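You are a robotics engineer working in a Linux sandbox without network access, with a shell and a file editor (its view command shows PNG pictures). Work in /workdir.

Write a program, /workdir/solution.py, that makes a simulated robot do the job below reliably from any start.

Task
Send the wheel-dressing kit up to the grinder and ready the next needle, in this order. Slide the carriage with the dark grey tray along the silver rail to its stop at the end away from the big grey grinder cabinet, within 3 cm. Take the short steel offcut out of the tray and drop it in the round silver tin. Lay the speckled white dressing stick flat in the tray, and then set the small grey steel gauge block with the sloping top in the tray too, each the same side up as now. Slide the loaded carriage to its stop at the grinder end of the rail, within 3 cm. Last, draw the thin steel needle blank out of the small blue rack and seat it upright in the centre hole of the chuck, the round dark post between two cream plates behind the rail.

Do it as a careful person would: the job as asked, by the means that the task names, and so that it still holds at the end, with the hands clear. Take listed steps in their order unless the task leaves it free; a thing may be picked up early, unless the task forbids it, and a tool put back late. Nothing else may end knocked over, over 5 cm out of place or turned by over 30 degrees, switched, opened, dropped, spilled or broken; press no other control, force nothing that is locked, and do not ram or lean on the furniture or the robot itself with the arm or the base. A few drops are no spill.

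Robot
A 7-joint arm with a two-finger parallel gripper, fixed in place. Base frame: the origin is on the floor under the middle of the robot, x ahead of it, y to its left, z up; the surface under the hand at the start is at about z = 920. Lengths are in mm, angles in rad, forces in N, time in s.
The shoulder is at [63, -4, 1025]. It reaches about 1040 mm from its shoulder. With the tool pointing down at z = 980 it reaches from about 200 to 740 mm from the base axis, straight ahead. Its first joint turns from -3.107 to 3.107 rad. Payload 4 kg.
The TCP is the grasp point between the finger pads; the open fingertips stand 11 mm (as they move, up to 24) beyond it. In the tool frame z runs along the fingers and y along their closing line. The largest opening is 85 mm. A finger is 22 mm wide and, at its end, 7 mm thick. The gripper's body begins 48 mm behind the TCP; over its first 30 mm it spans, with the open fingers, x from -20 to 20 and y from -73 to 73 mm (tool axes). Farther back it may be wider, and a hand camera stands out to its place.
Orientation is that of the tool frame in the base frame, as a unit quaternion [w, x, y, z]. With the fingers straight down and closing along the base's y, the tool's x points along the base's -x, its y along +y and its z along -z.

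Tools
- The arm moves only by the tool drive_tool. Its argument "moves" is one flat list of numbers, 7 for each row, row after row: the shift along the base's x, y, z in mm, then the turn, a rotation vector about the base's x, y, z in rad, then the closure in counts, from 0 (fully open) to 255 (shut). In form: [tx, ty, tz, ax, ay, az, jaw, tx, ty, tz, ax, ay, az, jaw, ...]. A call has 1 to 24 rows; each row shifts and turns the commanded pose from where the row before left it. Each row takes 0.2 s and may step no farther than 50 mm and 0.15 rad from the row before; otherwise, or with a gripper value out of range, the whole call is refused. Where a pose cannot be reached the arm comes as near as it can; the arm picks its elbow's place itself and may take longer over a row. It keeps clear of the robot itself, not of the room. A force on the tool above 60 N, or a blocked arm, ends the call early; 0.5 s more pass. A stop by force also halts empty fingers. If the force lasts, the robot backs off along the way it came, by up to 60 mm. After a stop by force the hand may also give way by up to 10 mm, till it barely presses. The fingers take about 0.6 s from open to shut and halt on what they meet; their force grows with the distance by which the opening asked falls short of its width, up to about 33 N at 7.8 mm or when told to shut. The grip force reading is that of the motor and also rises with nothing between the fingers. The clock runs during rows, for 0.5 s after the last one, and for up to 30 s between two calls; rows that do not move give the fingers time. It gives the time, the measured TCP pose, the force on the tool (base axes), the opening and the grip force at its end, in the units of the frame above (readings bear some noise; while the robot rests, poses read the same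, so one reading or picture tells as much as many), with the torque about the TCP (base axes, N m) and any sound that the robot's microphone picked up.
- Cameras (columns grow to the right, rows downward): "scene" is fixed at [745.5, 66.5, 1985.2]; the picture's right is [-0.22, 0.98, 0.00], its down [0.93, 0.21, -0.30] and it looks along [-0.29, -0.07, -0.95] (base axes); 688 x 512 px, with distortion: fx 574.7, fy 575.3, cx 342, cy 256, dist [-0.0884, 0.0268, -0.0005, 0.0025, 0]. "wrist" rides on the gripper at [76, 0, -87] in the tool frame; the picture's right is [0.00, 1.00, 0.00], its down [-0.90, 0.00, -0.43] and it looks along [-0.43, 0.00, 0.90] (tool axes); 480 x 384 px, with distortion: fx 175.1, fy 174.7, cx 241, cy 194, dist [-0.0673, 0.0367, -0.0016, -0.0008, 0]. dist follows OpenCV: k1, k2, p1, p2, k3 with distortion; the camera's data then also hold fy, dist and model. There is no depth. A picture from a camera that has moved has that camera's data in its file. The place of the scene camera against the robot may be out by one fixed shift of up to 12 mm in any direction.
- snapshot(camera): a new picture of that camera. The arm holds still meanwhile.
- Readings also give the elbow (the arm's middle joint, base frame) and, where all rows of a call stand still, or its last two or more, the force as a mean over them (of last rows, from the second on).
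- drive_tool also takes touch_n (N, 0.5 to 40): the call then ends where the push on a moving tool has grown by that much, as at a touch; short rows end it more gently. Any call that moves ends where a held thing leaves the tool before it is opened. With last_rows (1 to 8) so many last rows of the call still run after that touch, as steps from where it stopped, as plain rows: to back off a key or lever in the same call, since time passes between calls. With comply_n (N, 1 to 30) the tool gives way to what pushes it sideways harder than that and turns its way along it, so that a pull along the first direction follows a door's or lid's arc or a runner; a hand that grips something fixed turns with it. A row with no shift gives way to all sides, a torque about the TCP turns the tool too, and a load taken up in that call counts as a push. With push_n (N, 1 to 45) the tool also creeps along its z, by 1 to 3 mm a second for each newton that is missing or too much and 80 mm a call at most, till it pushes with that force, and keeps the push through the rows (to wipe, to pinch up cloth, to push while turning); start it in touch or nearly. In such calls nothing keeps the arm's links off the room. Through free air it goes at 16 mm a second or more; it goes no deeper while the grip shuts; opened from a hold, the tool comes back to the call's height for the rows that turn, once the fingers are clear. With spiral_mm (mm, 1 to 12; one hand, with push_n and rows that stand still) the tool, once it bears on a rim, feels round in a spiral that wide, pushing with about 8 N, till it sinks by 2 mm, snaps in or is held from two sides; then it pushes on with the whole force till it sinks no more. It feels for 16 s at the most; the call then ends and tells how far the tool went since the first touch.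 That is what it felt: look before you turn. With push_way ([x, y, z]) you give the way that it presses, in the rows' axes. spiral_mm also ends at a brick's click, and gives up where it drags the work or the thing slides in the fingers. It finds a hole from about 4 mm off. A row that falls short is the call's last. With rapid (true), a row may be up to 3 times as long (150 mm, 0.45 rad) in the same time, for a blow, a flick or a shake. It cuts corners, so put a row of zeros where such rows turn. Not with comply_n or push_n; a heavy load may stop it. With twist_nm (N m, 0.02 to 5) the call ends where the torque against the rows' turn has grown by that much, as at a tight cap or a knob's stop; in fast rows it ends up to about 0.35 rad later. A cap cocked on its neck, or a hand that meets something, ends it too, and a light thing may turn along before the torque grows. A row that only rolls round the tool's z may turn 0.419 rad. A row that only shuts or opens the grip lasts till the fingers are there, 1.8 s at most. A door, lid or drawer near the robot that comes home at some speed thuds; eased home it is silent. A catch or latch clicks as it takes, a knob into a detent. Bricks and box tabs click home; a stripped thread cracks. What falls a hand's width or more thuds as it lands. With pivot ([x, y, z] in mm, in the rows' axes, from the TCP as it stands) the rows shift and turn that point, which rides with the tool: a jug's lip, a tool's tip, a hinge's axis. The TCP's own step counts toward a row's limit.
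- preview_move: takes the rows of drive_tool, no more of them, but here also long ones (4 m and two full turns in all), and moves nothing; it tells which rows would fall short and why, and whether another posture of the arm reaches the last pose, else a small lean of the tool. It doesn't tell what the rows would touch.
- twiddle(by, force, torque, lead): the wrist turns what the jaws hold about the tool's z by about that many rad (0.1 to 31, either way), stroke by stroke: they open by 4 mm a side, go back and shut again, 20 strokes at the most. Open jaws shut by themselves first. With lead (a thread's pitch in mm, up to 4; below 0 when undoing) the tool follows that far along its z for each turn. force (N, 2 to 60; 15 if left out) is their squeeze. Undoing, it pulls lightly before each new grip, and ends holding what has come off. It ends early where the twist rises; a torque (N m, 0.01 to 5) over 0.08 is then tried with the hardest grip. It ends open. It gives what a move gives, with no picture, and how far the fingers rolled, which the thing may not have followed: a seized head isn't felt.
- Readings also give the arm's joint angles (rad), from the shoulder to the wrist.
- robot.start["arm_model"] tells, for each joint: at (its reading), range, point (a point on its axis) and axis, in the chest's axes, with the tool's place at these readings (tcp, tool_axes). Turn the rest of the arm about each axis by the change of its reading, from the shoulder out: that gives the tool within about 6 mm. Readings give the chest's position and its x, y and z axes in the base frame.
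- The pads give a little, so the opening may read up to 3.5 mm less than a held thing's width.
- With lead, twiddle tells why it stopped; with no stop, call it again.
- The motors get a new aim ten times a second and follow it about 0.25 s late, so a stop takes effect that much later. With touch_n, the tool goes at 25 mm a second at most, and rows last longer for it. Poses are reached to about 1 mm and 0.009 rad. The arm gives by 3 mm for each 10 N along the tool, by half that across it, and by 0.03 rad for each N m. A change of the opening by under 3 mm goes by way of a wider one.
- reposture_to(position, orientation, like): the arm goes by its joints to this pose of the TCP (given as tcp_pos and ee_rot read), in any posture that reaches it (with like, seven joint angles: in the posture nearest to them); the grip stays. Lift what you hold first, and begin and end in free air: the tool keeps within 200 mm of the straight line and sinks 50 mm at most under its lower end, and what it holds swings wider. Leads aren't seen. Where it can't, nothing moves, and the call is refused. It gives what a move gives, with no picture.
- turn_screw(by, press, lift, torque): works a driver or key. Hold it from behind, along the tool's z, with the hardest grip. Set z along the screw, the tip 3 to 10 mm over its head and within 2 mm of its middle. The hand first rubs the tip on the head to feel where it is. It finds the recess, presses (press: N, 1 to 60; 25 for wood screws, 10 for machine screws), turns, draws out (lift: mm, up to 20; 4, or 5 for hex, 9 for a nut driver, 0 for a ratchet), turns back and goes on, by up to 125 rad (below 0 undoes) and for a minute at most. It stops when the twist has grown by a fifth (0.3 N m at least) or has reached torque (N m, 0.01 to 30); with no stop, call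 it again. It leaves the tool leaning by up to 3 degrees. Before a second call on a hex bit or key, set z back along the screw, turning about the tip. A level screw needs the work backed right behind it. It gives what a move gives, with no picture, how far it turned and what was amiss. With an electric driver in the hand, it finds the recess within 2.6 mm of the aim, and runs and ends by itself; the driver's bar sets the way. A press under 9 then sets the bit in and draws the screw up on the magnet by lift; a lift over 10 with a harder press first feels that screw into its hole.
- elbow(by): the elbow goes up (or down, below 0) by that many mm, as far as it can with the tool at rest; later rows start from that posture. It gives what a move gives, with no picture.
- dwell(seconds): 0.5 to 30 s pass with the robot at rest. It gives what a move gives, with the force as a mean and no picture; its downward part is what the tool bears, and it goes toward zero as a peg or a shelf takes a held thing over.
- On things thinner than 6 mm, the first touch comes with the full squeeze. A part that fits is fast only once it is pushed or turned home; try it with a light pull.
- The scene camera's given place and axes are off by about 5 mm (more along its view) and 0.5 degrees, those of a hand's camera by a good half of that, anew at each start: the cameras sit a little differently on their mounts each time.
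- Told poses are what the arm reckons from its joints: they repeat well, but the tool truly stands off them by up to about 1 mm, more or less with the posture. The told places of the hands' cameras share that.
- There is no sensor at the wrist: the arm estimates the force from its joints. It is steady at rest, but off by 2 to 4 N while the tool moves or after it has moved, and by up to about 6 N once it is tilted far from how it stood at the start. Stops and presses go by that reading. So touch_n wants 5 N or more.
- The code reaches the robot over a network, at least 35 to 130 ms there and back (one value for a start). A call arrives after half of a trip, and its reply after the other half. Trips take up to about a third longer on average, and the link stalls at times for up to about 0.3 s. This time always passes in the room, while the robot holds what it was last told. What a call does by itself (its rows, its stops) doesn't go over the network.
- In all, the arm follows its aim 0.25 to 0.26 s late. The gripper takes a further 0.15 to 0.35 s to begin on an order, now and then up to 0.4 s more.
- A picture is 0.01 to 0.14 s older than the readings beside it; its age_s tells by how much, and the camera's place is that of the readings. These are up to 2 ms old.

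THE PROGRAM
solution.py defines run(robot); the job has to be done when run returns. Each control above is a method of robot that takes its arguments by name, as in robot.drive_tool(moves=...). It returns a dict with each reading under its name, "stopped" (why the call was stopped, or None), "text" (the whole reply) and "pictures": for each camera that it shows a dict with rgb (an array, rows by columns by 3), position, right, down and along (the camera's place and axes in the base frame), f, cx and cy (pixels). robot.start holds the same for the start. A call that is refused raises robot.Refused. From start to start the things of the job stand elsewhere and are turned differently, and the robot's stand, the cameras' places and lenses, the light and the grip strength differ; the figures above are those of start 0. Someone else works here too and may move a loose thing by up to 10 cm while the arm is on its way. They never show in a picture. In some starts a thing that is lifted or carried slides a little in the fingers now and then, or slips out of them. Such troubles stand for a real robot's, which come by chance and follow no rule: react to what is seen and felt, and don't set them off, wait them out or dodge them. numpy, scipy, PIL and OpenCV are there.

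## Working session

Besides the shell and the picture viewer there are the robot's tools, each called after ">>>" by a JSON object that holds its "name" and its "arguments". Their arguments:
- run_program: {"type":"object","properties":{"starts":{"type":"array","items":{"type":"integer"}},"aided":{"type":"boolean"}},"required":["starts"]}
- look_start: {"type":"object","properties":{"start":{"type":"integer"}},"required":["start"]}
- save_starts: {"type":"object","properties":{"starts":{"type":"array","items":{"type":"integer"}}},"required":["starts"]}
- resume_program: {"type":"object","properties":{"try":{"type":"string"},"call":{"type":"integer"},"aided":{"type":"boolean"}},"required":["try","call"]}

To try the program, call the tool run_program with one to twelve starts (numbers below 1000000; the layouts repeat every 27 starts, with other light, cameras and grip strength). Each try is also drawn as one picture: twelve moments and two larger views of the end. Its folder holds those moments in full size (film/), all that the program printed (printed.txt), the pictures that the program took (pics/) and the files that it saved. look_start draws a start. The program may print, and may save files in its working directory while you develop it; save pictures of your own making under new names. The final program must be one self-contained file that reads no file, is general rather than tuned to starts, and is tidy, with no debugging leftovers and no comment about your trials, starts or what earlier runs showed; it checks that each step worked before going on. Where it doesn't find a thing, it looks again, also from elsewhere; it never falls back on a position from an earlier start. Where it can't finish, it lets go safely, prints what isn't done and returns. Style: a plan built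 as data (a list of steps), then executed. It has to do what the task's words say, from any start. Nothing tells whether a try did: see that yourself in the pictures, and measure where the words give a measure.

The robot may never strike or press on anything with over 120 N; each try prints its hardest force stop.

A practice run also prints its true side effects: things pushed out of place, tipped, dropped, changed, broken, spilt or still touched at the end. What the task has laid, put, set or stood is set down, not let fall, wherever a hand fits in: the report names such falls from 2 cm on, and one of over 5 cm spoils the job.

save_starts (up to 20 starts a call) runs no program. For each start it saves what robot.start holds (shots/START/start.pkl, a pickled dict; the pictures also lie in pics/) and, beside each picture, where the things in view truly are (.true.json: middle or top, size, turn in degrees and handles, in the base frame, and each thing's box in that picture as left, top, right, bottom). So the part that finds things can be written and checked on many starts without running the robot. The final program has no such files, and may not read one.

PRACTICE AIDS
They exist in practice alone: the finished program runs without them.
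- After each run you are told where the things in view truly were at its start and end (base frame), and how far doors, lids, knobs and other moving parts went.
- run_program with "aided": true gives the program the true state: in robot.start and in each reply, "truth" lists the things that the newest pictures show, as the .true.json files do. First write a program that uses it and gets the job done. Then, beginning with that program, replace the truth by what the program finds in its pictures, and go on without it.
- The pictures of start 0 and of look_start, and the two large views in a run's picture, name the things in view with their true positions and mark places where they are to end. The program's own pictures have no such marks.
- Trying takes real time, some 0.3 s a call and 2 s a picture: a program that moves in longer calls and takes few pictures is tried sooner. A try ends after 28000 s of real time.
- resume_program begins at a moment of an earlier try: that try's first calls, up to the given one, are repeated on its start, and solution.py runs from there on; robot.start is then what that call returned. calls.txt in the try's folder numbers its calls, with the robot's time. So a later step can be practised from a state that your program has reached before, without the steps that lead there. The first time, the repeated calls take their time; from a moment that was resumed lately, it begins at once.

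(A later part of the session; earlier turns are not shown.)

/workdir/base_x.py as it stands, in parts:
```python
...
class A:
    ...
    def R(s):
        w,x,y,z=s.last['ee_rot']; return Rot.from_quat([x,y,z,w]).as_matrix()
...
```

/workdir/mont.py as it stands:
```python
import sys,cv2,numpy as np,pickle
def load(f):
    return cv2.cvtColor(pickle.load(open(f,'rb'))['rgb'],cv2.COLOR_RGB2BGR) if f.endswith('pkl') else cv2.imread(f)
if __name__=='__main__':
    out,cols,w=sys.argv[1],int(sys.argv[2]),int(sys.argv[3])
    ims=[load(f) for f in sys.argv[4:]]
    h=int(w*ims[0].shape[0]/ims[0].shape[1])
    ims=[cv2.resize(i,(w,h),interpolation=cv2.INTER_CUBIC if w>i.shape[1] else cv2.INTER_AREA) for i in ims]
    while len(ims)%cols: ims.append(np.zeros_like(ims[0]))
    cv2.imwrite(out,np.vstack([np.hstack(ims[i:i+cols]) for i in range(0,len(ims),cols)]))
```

View /workdir/v/a.png

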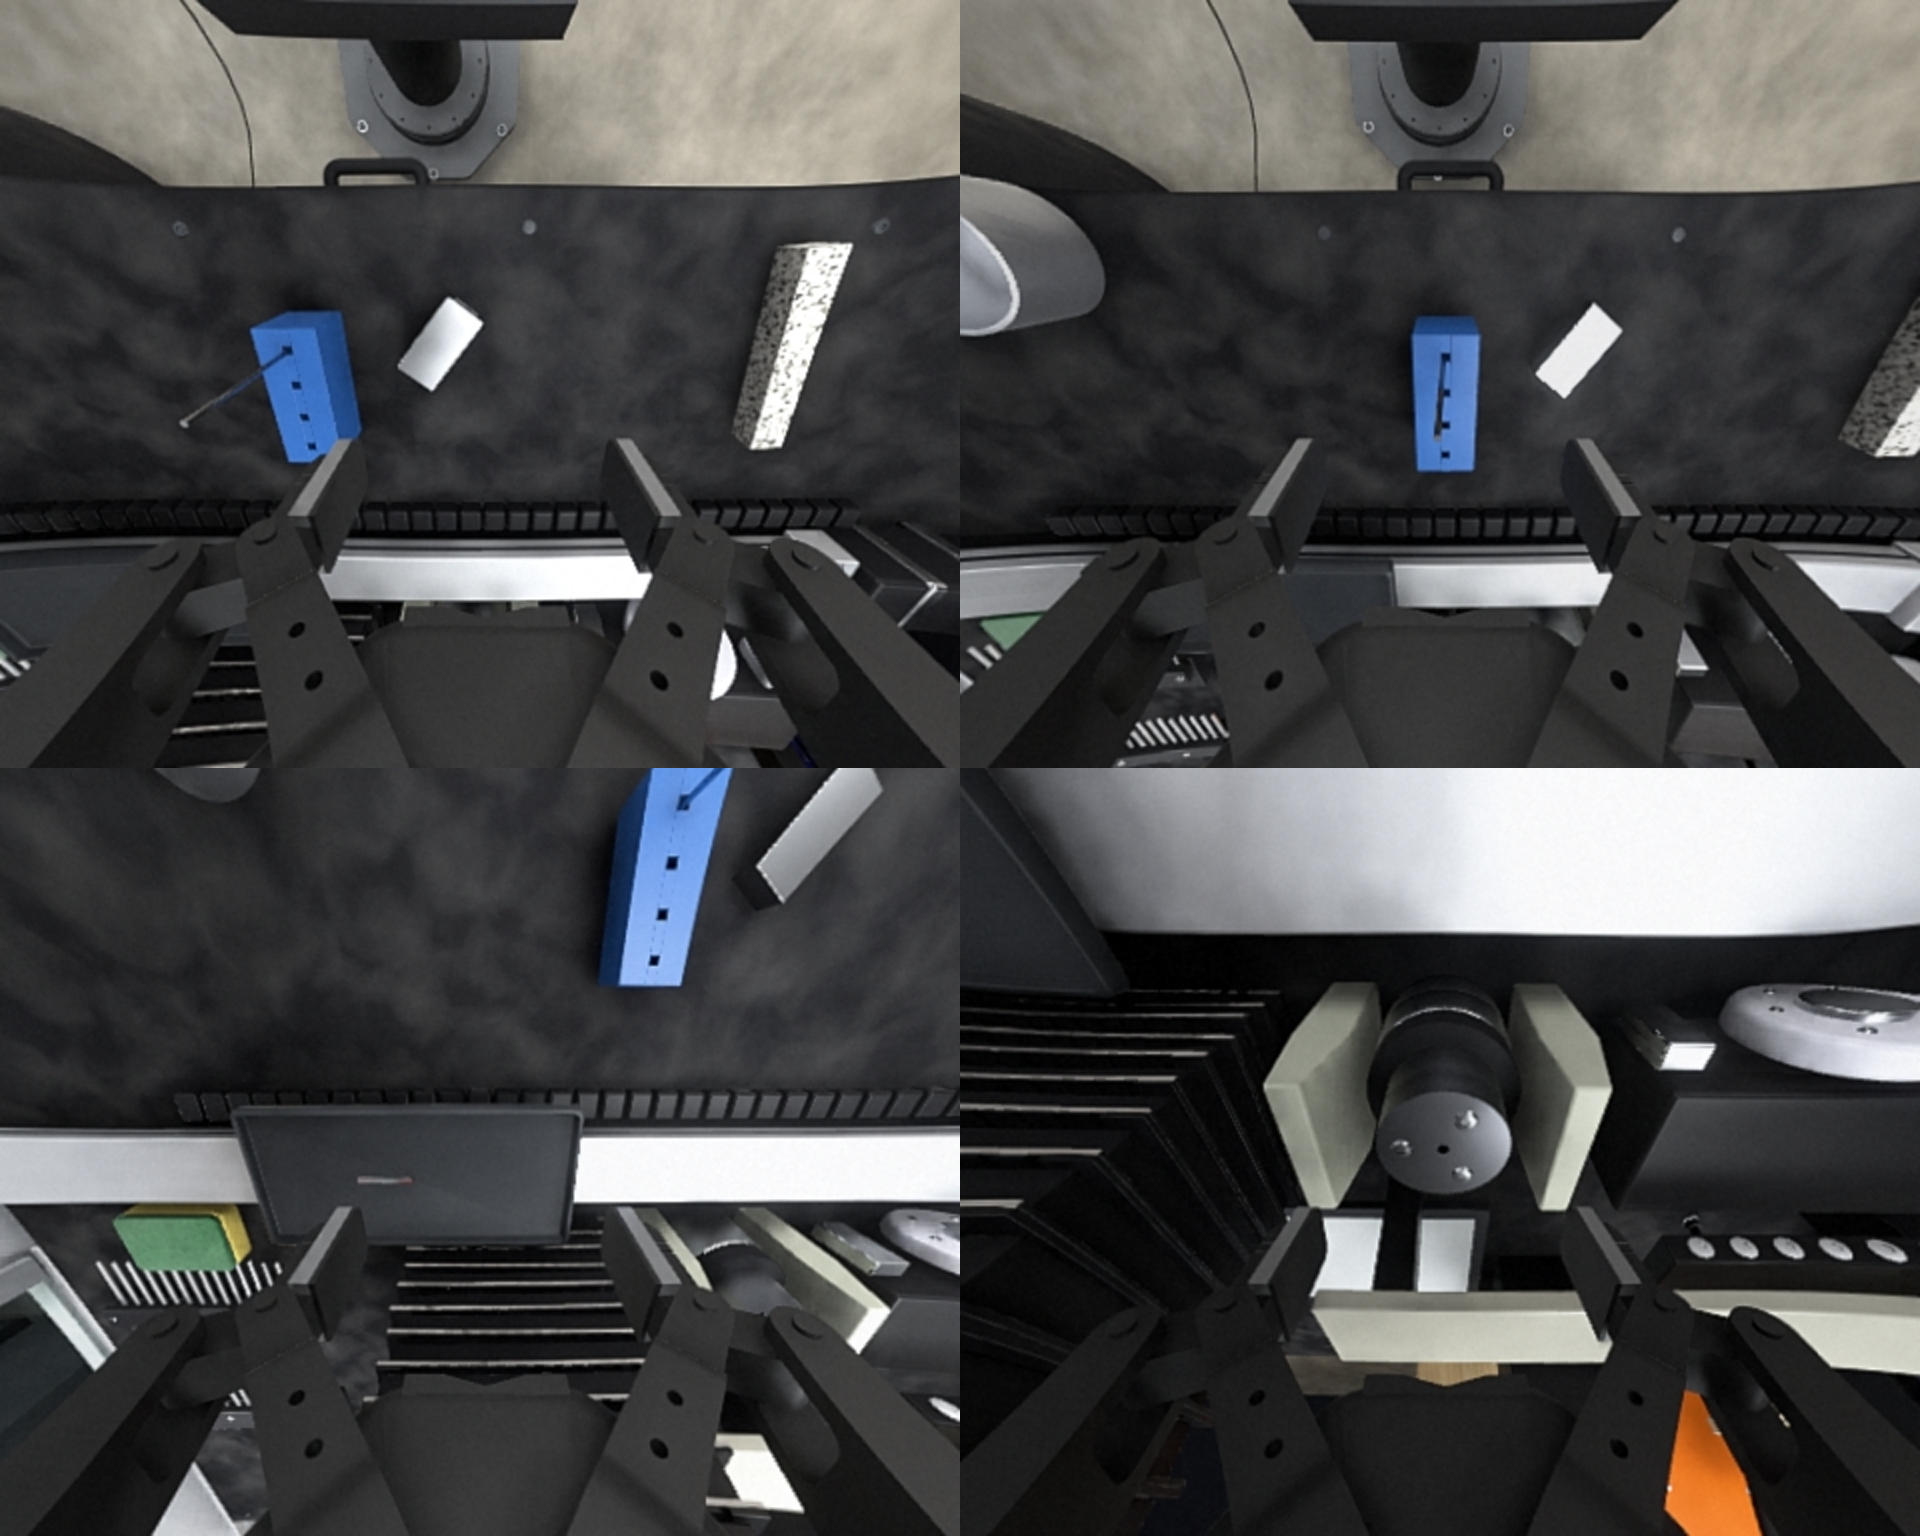

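View /workdir/runs/003_start0/film.png

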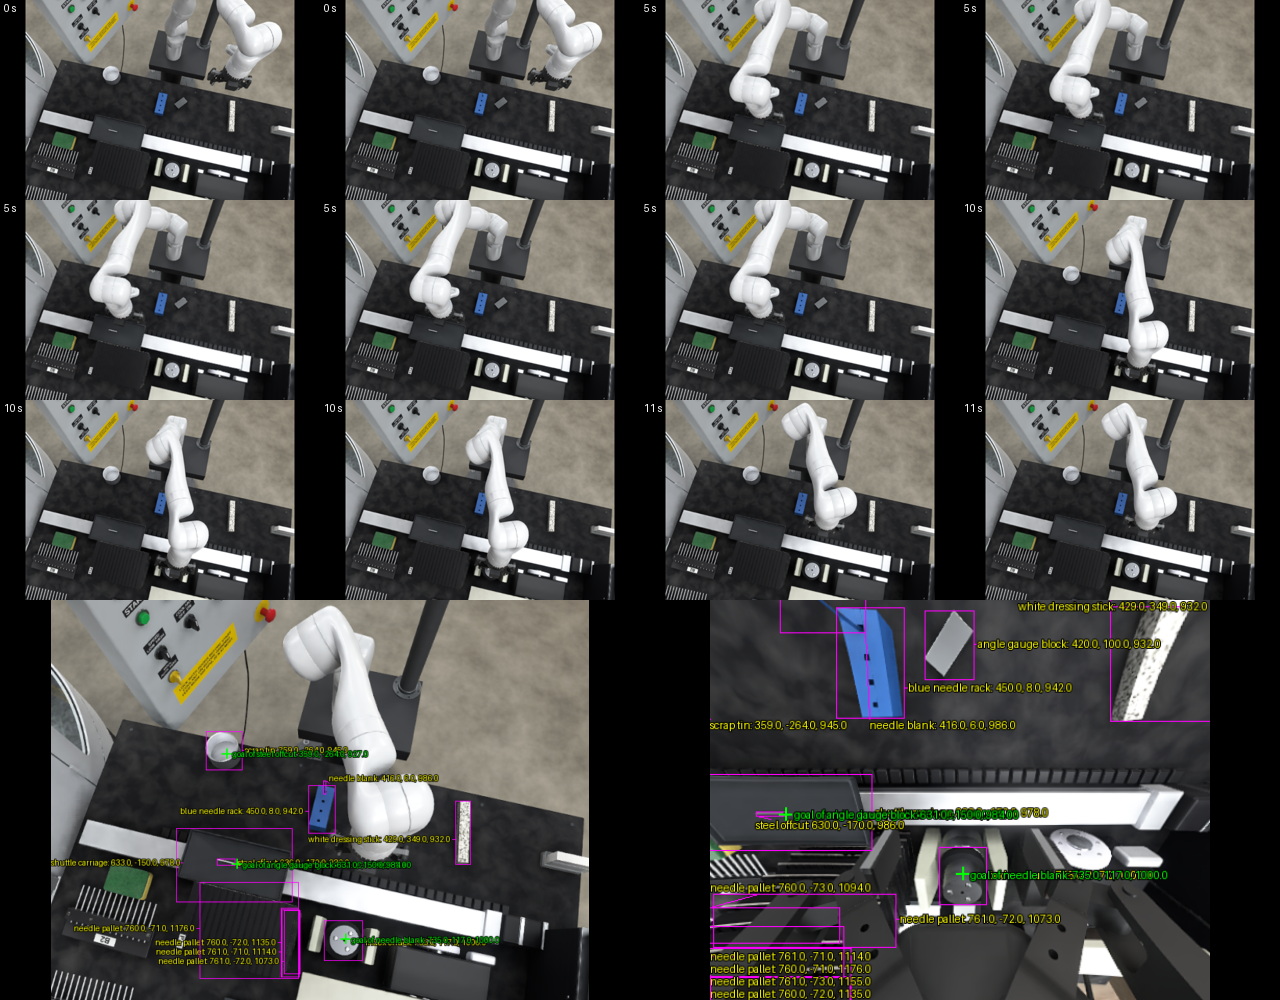

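```bash
cd /workdir; python3 - <<'E'
import pickle,numpy as np
from scipy.spatial.transform import Rotation as Rot
np.set_printoptions(precision=2,suppress=True,linewidth=220)
for s in range(0,40):
    d=pickle.load(open(f'shots/{s}/start.pkl','rb'))
    w,x,y,z=d['ee_rot']; R=Rot.from_quat([x,y,z,w]).as_matrix()
    c=d['pictures']['wrist']; sc=d['pictures']['scene']
    if s<24: print(s,np.round(R.T@(c['position']-d['tcp_pos'])),R.T@c['along'],(R.T@c['right'])[0].round(2),c['f'],c['rgb'].shape[:2],'yaw',round(np.degrees(np.arctan2(-R[1,0],-R[0,0]))),np.array(d['joint angles']),sc['position'].round(),sc['f'])
E
python3 mont.py v/a.png 4 480 $(for s in 1 2 3 5 7 8 9 13 18 20 23 25; do echo shots/$s/pics/000_wrist.png; done)
```

```text
0 [ 76.  -0. -86.] [-0.43 -0.    0.9 ] -0.0 175.1 (384, 480) yaw 0 [ 0.62  0.24  0.01  1.11 -0.    1.78  2.53] [ 746.   66. 1985.] 574.7
1 [ 76.  -0. -86.] [-0.43 -0.    0.9 ] -0.0 175.1 (384, 480) yaw 0 [-0.02  0.04  0.33  1.24 -0.01  1.87 -2.81] [ 699.  118. 1969.] 532.5
2 [ 76.  -0. -86.] [-0.43  0.    0.9 ] -0.0 175.1 (384, 480) yaw 0 [ 1.83 -0.49  1.2   1.41  0.48  1.89  2.62] [ 589.  138. 2333.] 624.5
3 [ 76.  -0. -86.] [-0.43  0.    0.9 ] -0.0 175.1 (384, 480) yaw 0 [ 1.98 -0.35  1.31  1.41  0.35  1.81  2.54] [ 630.  185. 1981.] 523.5
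4 [ 76.  -0. -86.] [-0.43  0.    0.9 ] 0.0 175.1 (384, 480) yaw 0 [ 1.88 -0.26  1.37  1.41  0.26  1.77  2.68] [ 691.   98. 1931.] 541.6
5 [ 76.   0. -86.] [-0.43  0.    0.9 ] 0.0 175.1 (384, 480) yaw 0 [0.69 0.05 0.   1.28 0.   1.81 2.46] [ 516.   68. 2011.] 484.2
6 [ 77.  -0. -86.] [-0.43  0.    0.9 ] 0.0 175.1 (384, 480) yaw 0 [0.3  0.02 0.01 1.38 0.   1.74 2.85] [ 517.  130. 2089.] 513.3
7 [ 76.  -0. -86.] [-0.43 -0.    0.9 ] -0.0 175.1 (384, 480) yaw 0 [-0.48  0.24  0.22  1.12 -0.05  1.78 -2.47] [ 509.  224. 2319.] 624.5
8 [ 76.  -0. -86.] [-0.43 -0.    0.9 ] 0.0 175.1 (384, 480) yaw 0 [ 0.05  0.29 -0.55  1.    0.16  1.89  2.62] [ 610.   79. 1999.] 522.9
9 [ 76.   0. -86.] [-0.43 -0.    0.9 ] -0.0 175.1 (384, 480) yaw 0 [ 0.01  0.02  0.61  1.38 -0.01  1.74 -2.55] [ 301.  141. 2015.] 448.5
10 [ 77.   0. -86.] [-0.43 -0.    0.9 ] -0.0 175.1 (384, 480) yaw 0 [ 0.67  0.26 -0.06  1.1   0.02  1.78  2.42] [ 351.  -54. 1965.] 510.5
11 [ 77.  -0. -86.] [-0.43  0.    0.9 ] 0.0 175.1 (384, 480) yaw 0 [ 2.18 -0.26  1.47  1.23  0.27  1.93  2.53] [ 298. -110. 2040.] 538.1
12 [ 76.  -0. -86.] [-0.43  0.    0.9 ] -0.0 175.1 (384, 480) yaw 0 [ 0.23  0.26 -0.38  1.11  0.1   1.78  2.56] [ 273.  -58. 2043.] 539.7
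13 [ 76.  -0. -86.] [-0.43  0.    0.9 ] 0.0 175.1 (384, 480) yaw 0 [-0.5   0.24  0.2   1.12 -0.05  1.78 -2.45] [ 483.   24. 2051.] 483.3
14 [ 76.   0. -86.] [-0.43 -0.    0.9 ] -0.0 175.1 (384, 480) yaw 0 [ 0.72  0.07 -0.    1.19 -0.    1.88  2.42] [ 750.  197. 2320.] 624.5
15 [ 76.   0. -86.] [-0.43  0.    0.9 ] 0.0 175.1 (384, 480) yaw 0 [ 0.61  0.15 -0.07  1.24  0.01  1.76  2.46] [ 554.  290. 1995.] 554.6
16 [ 76.  -0. -86.] [-0.43  0.    0.9 ] 0.0 175.1 (384, 480) yaw 0 [ 0.07  0.01  0.25  1.39 -0.    1.74 -2.96] [ 725.   82. 1965.] 551.8
17 [ 77.   0. -86.] [-0.43 -0.    0.9 ] -0.0 175.1 (384, 480) yaw 0 [ 0.07  0.22 -0.51  1.18  0.11  1.77  2.59] [ 653.  147. 2062.] 515.3
18 [ 77.  -0. -86.] [-0.43  0.    0.9 ] 0.0 175.1 (384, 480) yaw 0 [ 0.86  0.08  0.01  1.21 -0.    1.86  2.29] [ 690.   67. 1989.] 584.1
19 [ 76.  -0. -86.] [-0.43  0.    0.9 ] 0.0 175.1 (384, 480) yaw 0 [-0.07  0.02  0.4   1.38 -0.01  1.74 -2.67] [ 732.  164. 2328.] 624.5
20 [ 76.  -0. -86.] [-0.43 -0.    0.9 ] -0.0 175.1 (384, 480) yaw 0 [1.05 0.1  0.   1.16 0.   1.88 2.09] [ 624.  221. 1998.] 543.8
21 [ 76.  -0. -86.] [-0.43  0.    0.9 ] 0.0 175.1 (384, 480) yaw 0 [ 1.86 -0.19  1.41  1.41  0.19  1.76  2.72] [ 739.   39. 1994.] 529.3
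22 [ 77.  -0. -86.] [-0.43  0.    0.9 ] 0.0 175.1 (384, 480) yaw 0 [ 2.16 -0.47  1.23  1.41  0.46  1.87  2.32] [ 665.  146. 2290.] 624.5
23 [ 76.  -0. -86.] [-0.43 -0.    0.9 ] 0.0 175.1 (384, 480) yaw 0 [-0.07  0.03  0.56  1.38 -0.01  1.74 -2.51] [ 764.  106. 1963.] 548.2
```

View /workdir/v/a.png

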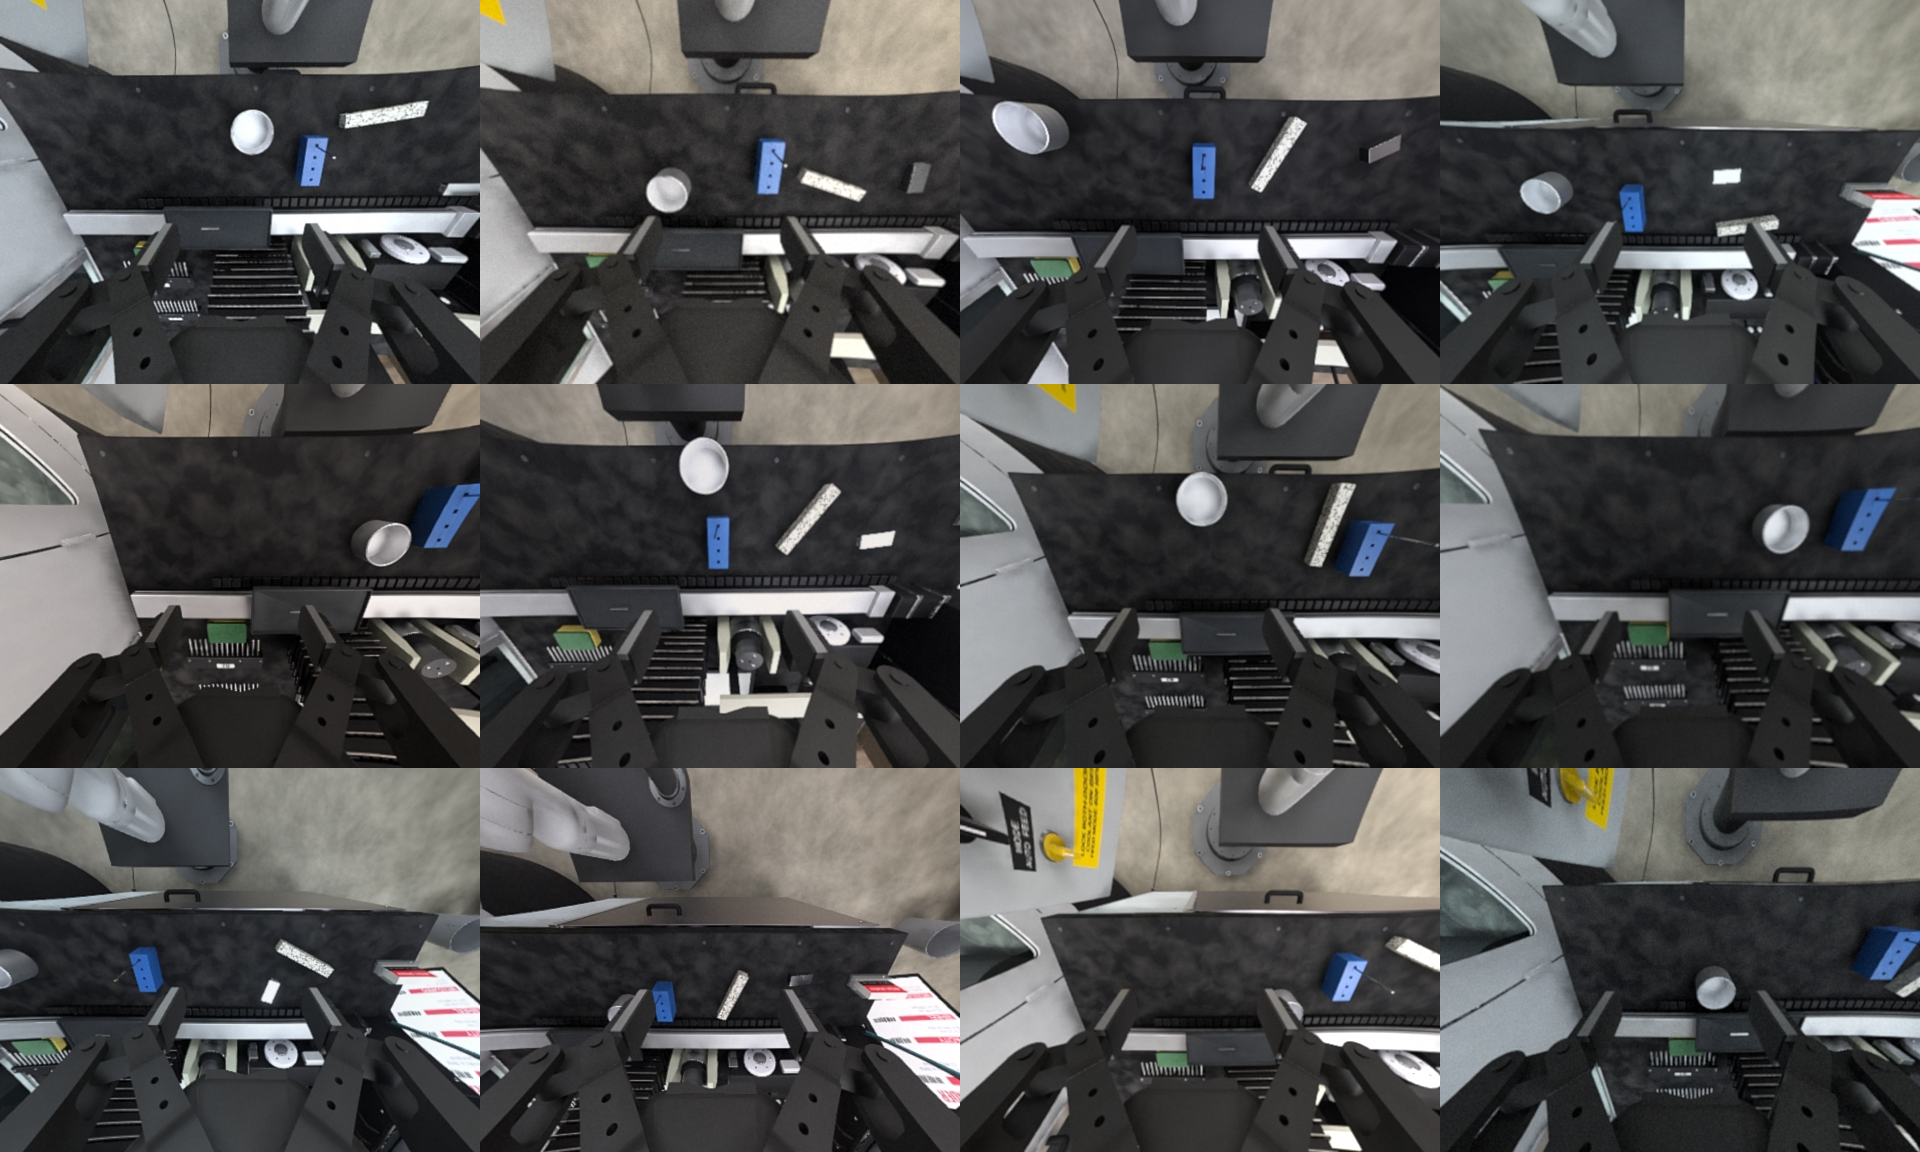

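```bash
cd /workdir; python3 - <<'E'
import cv2,numpy as np,pickle
ims=[]
for s in (0,2,13,7):
    c=pickle.load(open(f'shots/{s}/start.pkl','rb'))['pictures']['wrist']; print(c['dist'],c['cx'],c['cy'],c['fy'])
    i=cv2.imread(f'shots/{s}/pics/000_wrist.png')[200:,40:440].astype(float)
    ims.append(cv2.resize(np.clip(i*3.2,0,255).astype(np.uint8),None,fx=2,fy=2,interpolation=cv2.INTER_CUBIC))
cv2.imwrite('v/a.png',np.vstack([np.hstack(ims[:2]),np.hstack(ims[2:])]))
E
```

```text
[-0.0673  0.0367 -0.0016 -0.0008  0.    ] 241.0 194.0 174.7
[-0.0673  0.0367 -0.0016 -0.0008  0.    ] 241.0 194.0 174.7
[-0.0673  0.0367 -0.0016 -0.0008  0.    ] 241.0 194.0 174.7
[-0.0673  0.0367 -0.0016 -0.0008  0.    ] 241.0 194.0 174.7
```

View /workdir/v/a.png

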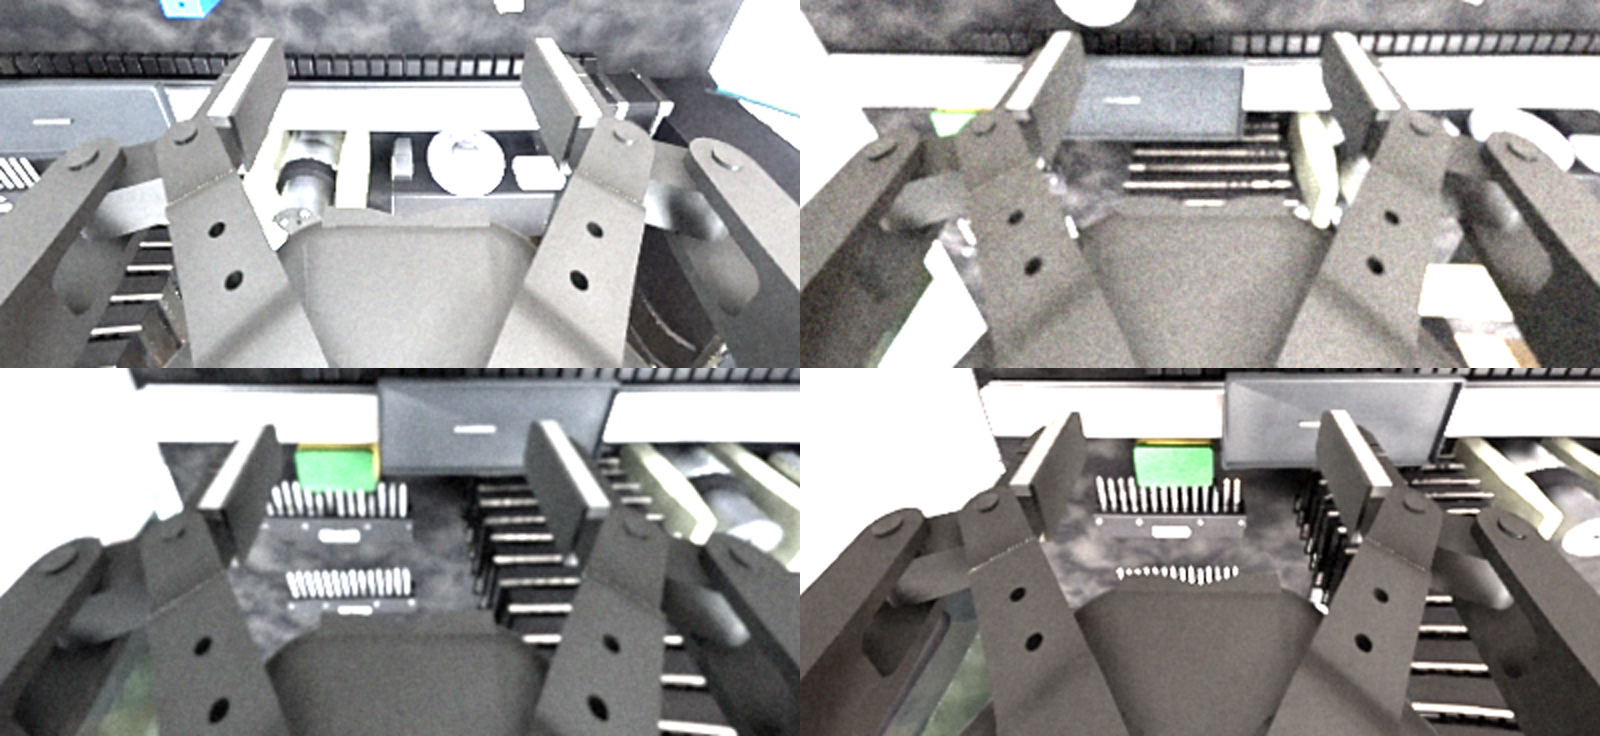

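```bash
cd /workdir; cat > holes.py <<'E'
import cv2,numpy as np,pickle,glob
from scipy.spatial.transform import Rotation as Rot
from scipy.optimize import least_squares
from scipy import ndimage as ndi
np.set_printoptions(precision=2,suppress=True,linewidth=200)
def proj(c,Pc):
    x,y=Pc[...,0]/Pc[...,2],Pc[...,1]/Pc[...,2]; k1,k2,p1,p2,k3=c['dist']; r=x*x+y*y
    g=1+r*(k1+r*(k2+r*k3))
    return np.stack([c['f']*(x*g+2*p1*x*y+p2*(r+2*x*x))+c['cx'],c['fy']*(y*g+p1*(r+2*y*y)+2*p2*x*y)+c['cy']],-1)
NOM=np.array([[148,314],[156.5,340],[337.5,314],[329.5,340]])
def find(rgb):
    g=rgb.astype(np.float32).mean(2); g=cv2.GaussianBlur(g,(0,0),1.0)
    ring=np.zeros((19,19),np.uint8); cv2.circle(ring,(9,9),9,1,1)
    lo=cv2.erode(g,ring); core=cv2.GaussianBlur(g,(0,0),1.2)
    sc=np.clip(1-core/(lo+1),0,1)
    scd=cv2.dilate(sc,np.ones((5,5)))
    best=None
    for k in np.arange(.84,1.2,.02):
        P=(NOM-NOM.mean(0))*k+NOM.mean(0)
        tot=0
        for u,v in np.round(P).astype(int):
            pad=np.pad(scd,50); tot=tot+pad[v+50-35:v+50+36,u+50-35:u+50+36]
        j=np.unravel_index(tot.argmax(),tot.shape)
        if best is None or tot.max()>best[0]: best=(tot.max(),P+[j[1]-35,j[0]-35])
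    out=[]
    for u,v in np.round(best[1]).astype(int):
        w=sc[v-5:v+6,u-5:u+6]; j=np.unravel_index(w.argmax(),w.shape); u+=j[1]-5; v+=j[0]-5
        w=g[v-9:v+10,u-9:u+10]; bg=np.median(w[ring>0]); d=np.clip((bg-w)/(bg-w[7:12,7:12].min())-.3,0,.4)
        yy,xx=np.mgrid[-9:10,-9:10]; d*=(xx*xx+yy*yy<81)
        out.append([u+(d*xx).sum()/d.sum(),v+(d*yy).sum()/d.sum()])
    return best[0],np.array(out)
if __name__=='__main__':
    D=[]
    for f in sorted(glob.glob('shots/*/start.pkl'),key=lambda f:int(f.split('/')[1])):
        d=pickle.load(open(f,'rb')); c=d['pictures']['wrist']
        w,x,y,z=d['ee_rot']; R=Rot.from_quat([x,y,z,w]).as_matrix()
        try: s,o=find(c['rgb'])
        except Exception as e: print(f,e); continue
        D.append((R.T@(c['position']-d['tcp_pos']),R.T@np.stack([c['right'],c['down'],c['along']],1),o,s,f))
    t0=np.mean([d[0] for d in D],0); R0=Rot.from_matrix([d[1] for d in D]).mean().as_matrix(); print(t0,np.std([d[0] for d in D],0),Rot.from_matrix(R0).as_rotvec(),R0.round(4).tolist())
    print('scores',np.sort([d[3] for d in D])[:8])
    O=np.array([d[2] for d in D]); n=len(D)
    def res(v):
        y1,z1,y2,z2=v[:4]; X=19.5
        P=np.array([[X,-y1,z1],[X,-y2,z2],[X,y1,z1],[X,y2,z2]]); e=v[4:].reshape(n,6)
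        Rs=Rot.from_rotvec(e[:,3:]).as_matrix()@R0
        Pc=np.einsum('nkj,nji->nki',P[None]-(t0+e[:,:3])[:,None],Rs)
        return np.r_[((proj(c,Pc)-O)/.15).ravel(),(e/[3,3,3,.005,.005,.005]).ravel()]
    r=least_squares(res,np.r_[33,-42,28,-50,np.zeros(6*n)],x_scale='jac')
    e=r.x[4:].reshape(n,6); print(r.x[:4],e.mean(0)*[1,1,1,57,57,57],e.std(0)*[1,1,1,57,57,57]); rr=r.fun[:n*8].reshape(n,8)*.15
    print(np.sqrt((rr**2).mean(1))); print(rr.mean(0)); print((e*[1,1,1,57,57,57])[:14])
E
python3 holes.py
```

```text
shots/8/start.pkl boolean index did not match indexed array along axis 0; size of axis is 17 but size of corresponding boolean axis is 19
shots/12/start.pkl boolean index did not match indexed array along axis 0; size of axis is 17 but size of corresponding boolean axis is 19
shots/25/start.pkl boolean index did not match indexed array along axis 0; size of axis is 13 but size of corresponding boolean axis is 19
[ 76.35  -0.15 -86.18] [0.28 0.2  0.14] [-0.35 -0.35  1.54] [[-0.0001, -0.9028, -0.4301], [1.0, -0.0002, 0.0001], [-0.0002, -0.4301, 0.9028]]
scores [0.99 1.6  2.7  2.83 2.85 2.89 2.92 2.96]
[ 29.68 -57.12  24.   -63.7 ] [-0.26  0.27 -0.    0.    0.1  -0.1 ] [2.39 1.49 2.6  0.35 1.89 0.7 ]
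[0.11 0.15 0.09 0.15 0.07 0.08 0.08 0.06 0.17 0.08 0.07 0.09 0.1  0.09 2.85 0.08 0.1  0.12 0.1  0.14 0.05 0.13 0.07 0.07 0.14 0.1  0.11 0.13 3.95 0.12 0.09 0.12 0.06 0.09 0.13 0.07 0.11]
[-0.    0.04  0.01 -0.03  0.04  0.02 -0.03 -0.02]
[[ 0.23 -0.46 -2.52  0.06 -0.   -0.08]
 [-0.4   0.17  2.18 -0.17  0.06  0.07]
 [-1.13 -0.36 -3.52 -0.08 -0.04 -0.2 ]
 [ 1.91  2.41  1.71  0.15  0.08 -0.24]
 [ 0.29  0.33 -3.19 -0.15 -0.04  0.01]
 [-1.02 -1.61  1.75 -0.03  0.13 -0.19]
 [-1.3   0.92 -1.95  0.06 -0.06 -0.21]
 [ 2.09  0.67 -4.16  0.19  0.09 -0.1 ]
 [-0.36  0.44  4.03  0.1  -0.04 -0.1 ]
 [-0.76  0.98 -2.54  0.03  0.   -0.14]
 [-1.47 -0.8   0.29  0.    0.03 -0.2 ]
 [ 2.2  -0.86  2.7  -0.25  0.07 -0.08]
 [ 0.53  1.59  0.01  0.33 -0.01 -0.2 ]
 [ 0.76 -1.18  1.79  0.2   0.01  0.15]]
```

```bash
cd /workdir; cat > tri.py <<'E'
import cv2,numpy as np,pickle,json
np.set_printoptions(precision=1,suppress=True,linewidth=200)
def ray(c,uv):
    K=np.array([[c['f'],0,c['cx']],[0,c['fy'],c['cy']],[0,0,1]])
    x,y=cv2.undistortPoints(np.array([[uv]],float),K,np.array(c['dist'],float))[0,0]
    d=x*np.array(c['right'])+y*np.array(c['down'])+np.array(c['along']); return np.array(c['position'],float),d/np.linalg.norm(d)
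def truth(s):
    T={}
    for c in ('wrist','scene'):
        for t in json.load(open(f'shots/{s}/pics/000_{c}.true.json'))['things']: T[t['name']]=t
    return T
def meet(rs):
    A=sum(np.eye(3)-np.outer(d,d) for o,d in rs); b=sum((np.eye(3)-np.outer(d,d))@o for o,d in rs)
    p=np.linalg.solve(A,b); return p,np.array([np.linalg.norm(np.cross(p-o,d)) for o,d in rs])
def tri(obs,cam='scene'):
    rs=[]
    for s,uv in obs:
        c=pickle.load(open(f'shots/{s}/start.pkl','rb'))['pictures'][cam]; o,d=ray(c,uv); k=truth(s)['index chuck bore']['top']
        rs.append((o-[k[0],k[1],0],d))
    return meet(rs)
if __name__=='__main__':
    print('estop',tri([(0,(279,18)),(13,(148,131)),(8,(119,102)),(10,(118,487)),(18,(217,42)),(11,(152,475))]))
    print('corner',tri([(0,(155,160)),(8,(102,285)),(10,(332,492)),(18,(117,203)),(21,(115,243))]))
    print('upper corner',tri([(13,(42,5)),(19,(262,-5))]))
    print('rail end near',tri([(0,(46,282)),(18,(33,351)),(9,(603,198)),(10,(498,485)),(12,(612,476))]))
    print('rail end far',tri([(0,(36,312)),(18,(28,385)),(9,(603,174)),(10,(527,474)),(12,(637,457))]))
    print('bench corner -y',tri([(0,(92,153)),(18,(53,212)),(21,(63,254)),(8,(44,318)),(7,(232,82))]))
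    print('bench corner +y',tri([(0,(681,279)),(18,(659,229)),(9,(113,304)),(12,(148,140)),(8,(559,112))]))
    print('chuck hole',tri([(0,(375,435)),(18,(399,441)),(9,(332,125)),(10,(442,141)),(11,(503,153)),(12,(449,177))]))
E
python3 tri.py
python3 - <<'E'
import sys; sys.path.insert(0,'/workdir')
from tri import *
import collections
S=collections.defaultdict(list)
for s in range(27):
    T=truth(s); k=np.array(T['index chuck bore']['top'])*[1,1,0]
    for n,t in T.items(): S[n].append(np.r_[np.array(t.get('centre',t.get('top')))-k,(t.get('size',[0,0,0])+[0])[:3]])
for n,v in S.items(): print(n,len(v),np.min(v,0),np.max(v,0))
E
```

```text
estop (array([-866.4, -403.6,  870.5]), array([ 4.1, 10.8, 12.9, 11.7, 18.8,  5.4]))
corner (array([-440.5, -565.8,  900.3]), array([ 7.7, 17.5,  4.7, 10.8, 10.2]))
upper corner (array([-235.6, -142.8, 1962. ]), array([13.7, 13.7]))
rail end near (array([-125. , -661.4,  950.8]), array([3.5, 7.5, 3.6, 1.4, 5.4]))
rail end far (array([ -64.1, -663.5,  949.9]), array([6.3, 5.4, 2.9, 0.9, 2.5]))
bench corner -y (array([-326.3, -546.8, 1153.5]), array([ 2.1, 22.1,  8. , 22.7, 38.6]))
bench corner +y (array([-409.6,  526.9,  931.2]), array([ 3.9, 14.5, 10.6, 11.3, 13. ]))
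chuck hole (array([   3.9,   -3.2, 1047.4]), array([4.3, 8.5, 8.1, 6.3, 9.3, 7.8]))
shuttle carriage 27 [-102. -267.  978.    0.    0.    0.] [-102. -267.  978.    0.    0.    0.]
steel offcut 27 [-105. -287.  986.    5.    5.   40.] [-105. -287.  986.    5.    5.   40.]
scrap tin 27 [-376. -482.  945.   80.   80.   50.] [-197.  -89.  945.   80.   80.   50.]
white dressing stick 27 [-401.  -99.  932.  150.   25.   25.] [-189.  339.  932.  150.   25.   25.]
shuttle tray 27 [-104. -267.  984.  228.  104.    0.] [-104. -267.  984.  228.  104.    0.]
angle gauge block 27 [-382.  -28.  932.   30.   60.   24.] [-178.  427.  932.   30.   60.   24.]
needle blank 25 [-351. -170.  986.    3.    3.  120.] [-279.   -5.  986.    3.    3.  120.]
index chuck bore 27 [   0.    0. 1000.    5.    5.    0.] [   0.    0. 1000.    5.    5.    0.]
blue needle rack 22 [-317. -168.  942.  100.   40.   45.] [-231.   -6.  942.  100.   40.   45.]
white index wheel 6 [-31. 201. 975.   0.   0.   0.] [-31. 201. 975.   0.   0.   0.]
index chuck 13 [   0.    0. 1006.    0.    0.    0.] [   0.    0. 1006.    0.    0.    0.]
banded card pack 1 [-283.  478.  957.   85.   20.   66.] [-283.  478.  957.   85.   20.   66.]
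card holder 1 [-285.  478.  950.   96.   34.   60.] [-285.  478.  950.   96.   34.   60.]
needle pallet 21 [  25. -190. 1033.  180.  120.   20.] [  26. -188. 1155.  180.  120.   20.]
start button 5 [-522. -545. 1220.    0.    0.    0.] [-522. -545. 1220.    0.    0.    0.]
speed switch 6 [-520. -540. 1100.    0.    0.    0.] [-520. -540. 1100.    0.    0.    0.]
sponge 2 [ -13. -441.  936.    0.    0.    0.] [ -13. -403.  936.    0.    0.    0.]
stop button 3 [-597. -517. 1220.    0.    0.    0.] [-597. -517. 1220.    0.    0.    0.]
mode switch 4 [-520. -540. 1000.    0.    0.    0.] [-520. -540. 1000.    0.    0.    0.]
reset button 1 [-672. -488. 1220.    0.    0.    0.] [-672. -488. 1220.    0.    0.    0.]
lamp switch 1 [-722. -464. 1100.    0.    0.    0.] [-722. -464. 1100.    0.    0.    0.]
main switch 1 [-820. -427. 1100.    0.    0.    0.] [-820. -427. 1100.    0.    0.    0.]
coolant switch 1 [-619. -503. 1100.    0.    0.    0.] [-619. -503. 1100.    0.    0.    0.]
```

>>> {"name": "save_starts", "arguments": {"starts": [40,41,42,43,44,45,46,47,48,49,50,51,52,53,54,55,56,57,58,59]}}

```text
shots/40: start.pkl, pics/000_scene.true.json, pics/000_wrist.true.json
shots/41: start.pkl, pics/000_scene.true.json, pics/000_wrist.true.json
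shots/42: start.pkl, pics/000_scene.true.json, pics/000_wrist.true.json
shots/43: start.pkl, pics/000_scene.true.json, pics/000_wrist.true.json
shots/44: start.pkl, pics/000_scene.true.json, pics/000_wrist.true.json
shots/45: start.pkl, pics/000_scene.true.json, pics/000_wrist.true.json
shots/46: start.pkl, pics/000_scene.true.json, pics/000_wrist.true.json
shots/47: start.pkl, pics/000_scene.true.json, pics/000_wrist.true.json
shots/48: start.pkl, pics/000_scene.true.json, pics/000_wrist.true.json
shots/49: start.pkl, pics/000_scene.true.json, pics/000_wrist.true.json
shots/50: start.pkl, pics/000_scene.true.json, pics/000_wrist.true.json
shots/51: start.pkl, pics/000_scene.true.json, pics/000_wrist.true.json
shots/52: start.pkl, pics/000_scene.true.json, pics/000_wrist.true.json
shots/53: start.pkl, pics/000_scene.true.json, pics/000_wrist.true.json
shots/54: start.pkl, pics/000_scene.true.json, pics/000_wrist.true.json
shots/55: start.pkl, pics/000_scene.true.json, pics/000_wrist.true.json
shots/56: start.pkl, pics/000_scene.true.json, pics/000_wrist.true.json
shots/57: start.pkl, pics/000_scene.true.json, pics/000_wrist.true.json
shots/58: start.pkl, pics/000_scene.true.json, pics/000_wrist.true.json
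shots/59: start.pkl, pics/000_scene.true.json, pics/000_wrist.true.json
```

>>> {"name": "save_starts", "arguments": {"starts": [60,61,62,63,64,65,66,67,68,69,70,71,72,73,74,75,76,77,78,79]}}

```text
shots/60: start.pkl, pics/000_scene.true.json, pics/000_wrist.true.json
shots/61: start.pkl, pics/000_scene.true.json, pics/000_wrist.true.json
shots/62: start.pkl, pics/000_scene.true.json, pics/000_wrist.true.json
shots/63: start.pkl, pics/000_scene.true.json, pics/000_wrist.true.json
shots/64: start.pkl, pics/000_scene.true.json, pics/000_wrist.true.json
shots/65: start.pkl, pics/000_scene.true.json, pics/000_wrist.true.json
shots/66: start.pkl, pics/000_scene.true.json, pics/000_wrist.true.json
shots/67: start.pkl, pics/000_scene.true.json, pics/000_wrist.true.json
shots/68: start.pkl, pics/000_scene.true.json, pics/000_wrist.true.json
shots/69: start.pkl, pics/000_scene.true.json, pics/000_wrist.true.json
shots/70: start.pkl, pics/000_scene.true.json, pics/000_wrist.true.json
shots/71: start.pkl, pics/000_scene.true.json, pics/000_wrist.true.json
shots/72: start.pkl, pics/000_scene.true.json, pics/000_wrist.true.json
shots/73: start.pkl, pics/000_scene.true.json, pics/000_wrist.true.json
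shots/74: start.pkl, pics/000_scene.true.json, pics/000_wrist.true.json
shots/75: start.pkl, pics/000_scene.true.json, pics/000_wrist.true.json
shots/76: start.pkl, pics/000_scene.true.json, pics/000_wrist.true.json
shots/77: start.pkl, pics/000_scene.true.json, pics/000_wrist.true.json
shots/78: start.pkl, pics/000_scene.true.json, pics/000_wrist.true.json
shots/79: start.pkl, pics/000_scene.true.json, pics/000_wrist.true.json
```

>>> {"name": "save_starts", "arguments": {"starts": [80,81,82,83,84,85,86,87,88,89,90,91,92,93,94,95,96,97,98,99]}}

```text
shots/80: start.pkl, pics/000_scene.true.json, pics/000_wrist.true.json
shots/81: start.pkl, pics/000_scene.true.json, pics/000_wrist.true.json
shots/82: start.pkl, pics/000_scene.true.json, pics/000_wrist.true.json
shots/83: start.pkl, pics/000_scene.true.json, pics/000_wrist.true.json
shots/84: start.pkl, pics/000_scene.true.json, pics/000_wrist.true.json
shots/85: start.pkl, pics/000_scene.true.json, pics/000_wrist.true.json
shots/86: start.pkl, pics/000_scene.true.json, pics/000_wrist.true.json
shots/87: start.pkl, pics/000_scene.true.json, pics/000_wrist.true.json
shots/88: start.pkl, pics/000_scene.true.json, pics/000_wrist.true.json
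shots/89: start.pkl, pics/000_scene.true.json, pics/000_wrist.true.json
shots/90: start.pkl, pics/000_scene.true.json, pics/000_wrist.true.json
shots/91: start.pkl, pics/000_scene.true.json, pics/000_wrist.true.json
shots/92: start.pkl, pics/000_scene.true.json, pics/000_wrist.true.json
shots/93: start.pkl, pics/000_scene.true.json, pics/000_wrist.true.json
shots/94: start.pkl, pics/000_scene.true.json, pics/000_wrist.true.json
shots/95: start.pkl, pics/000_scene.true.json, pics/000_wrist.true.json
shots/96: start.pkl, pics/000_scene.true.json, pics/000_wrist.true.json
shots/97: start.pkl, pics/000_scene.true.json, pics/000_wrist.true.json
shots/98: start.pkl, pics/000_scene.true.json, pics/000_wrist.true.json
shots/99: start.pkl, pics/000_scene.true.json, pics/000_wrist.true.json
```

>>> {"name": "save_starts", "arguments": {"starts": [100,101,102,103,104,105,106,107,108,109,110,111,112,113,114,115,116,117,118,119]}}

```text
shots/100: start.pkl, pics/000_scene.true.json, pics/000_wrist.true.json
shots/101: start.pkl, pics/000_scene.true.json, pics/000_wrist.true.json
shots/102: start.pkl, pics/000_scene.true.json, pics/000_wrist.true.json
shots/103: start.pkl, pics/000_scene.true.json, pics/000_wrist.true.json
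shots/104: start.pkl, pics/000_scene.true.json, pics/000_wrist.true.json
shots/105: start.pkl, pics/000_scene.true.json, pics/000_wrist.true.json
shots/106: start.pkl, pics/000_scene.true.json, pics/000_wrist.true.json
shots/107: start.pkl, pics/000_scene.true.json, pics/000_wrist.true.json
shots/108: start.pkl, pics/000_scene.true.json, pics/000_wrist.true.json
shots/109: start.pkl, pics/000_scene.true.json, pics/000_wrist.true.json
shots/110: start.pkl, pics/000_scene.true.json, pics/000_wrist.true.json
shots/111: start.pkl, pics/000_scene.true.json, pics/000_wrist.true.json
shots/112: start.pkl, pics/000_scene.true.json, pics/000_wrist.true.json
shots/113: start.pkl, pics/000_scene.true.json, pics/000_wrist.true.json
shots/114: start.pkl, pics/000_scene.true.json, pics/000_wrist.true.json
shots/115: start.pkl, pics/000_scene.true.json, pics/000_wrist.true.json
shots/116: start.pkl, pics/000_scene.true.json, pics/000_wrist.true.json
shots/117: start.pkl, pics/000_scene.true.json, pics/000_wrist.true.json
shots/118: start.pkl, pics/000_scene.true.json, pics/000_wrist.true.json
shots/119: start.pkl, pics/000_scene.true.json, pics/000_wrist.true.json
```

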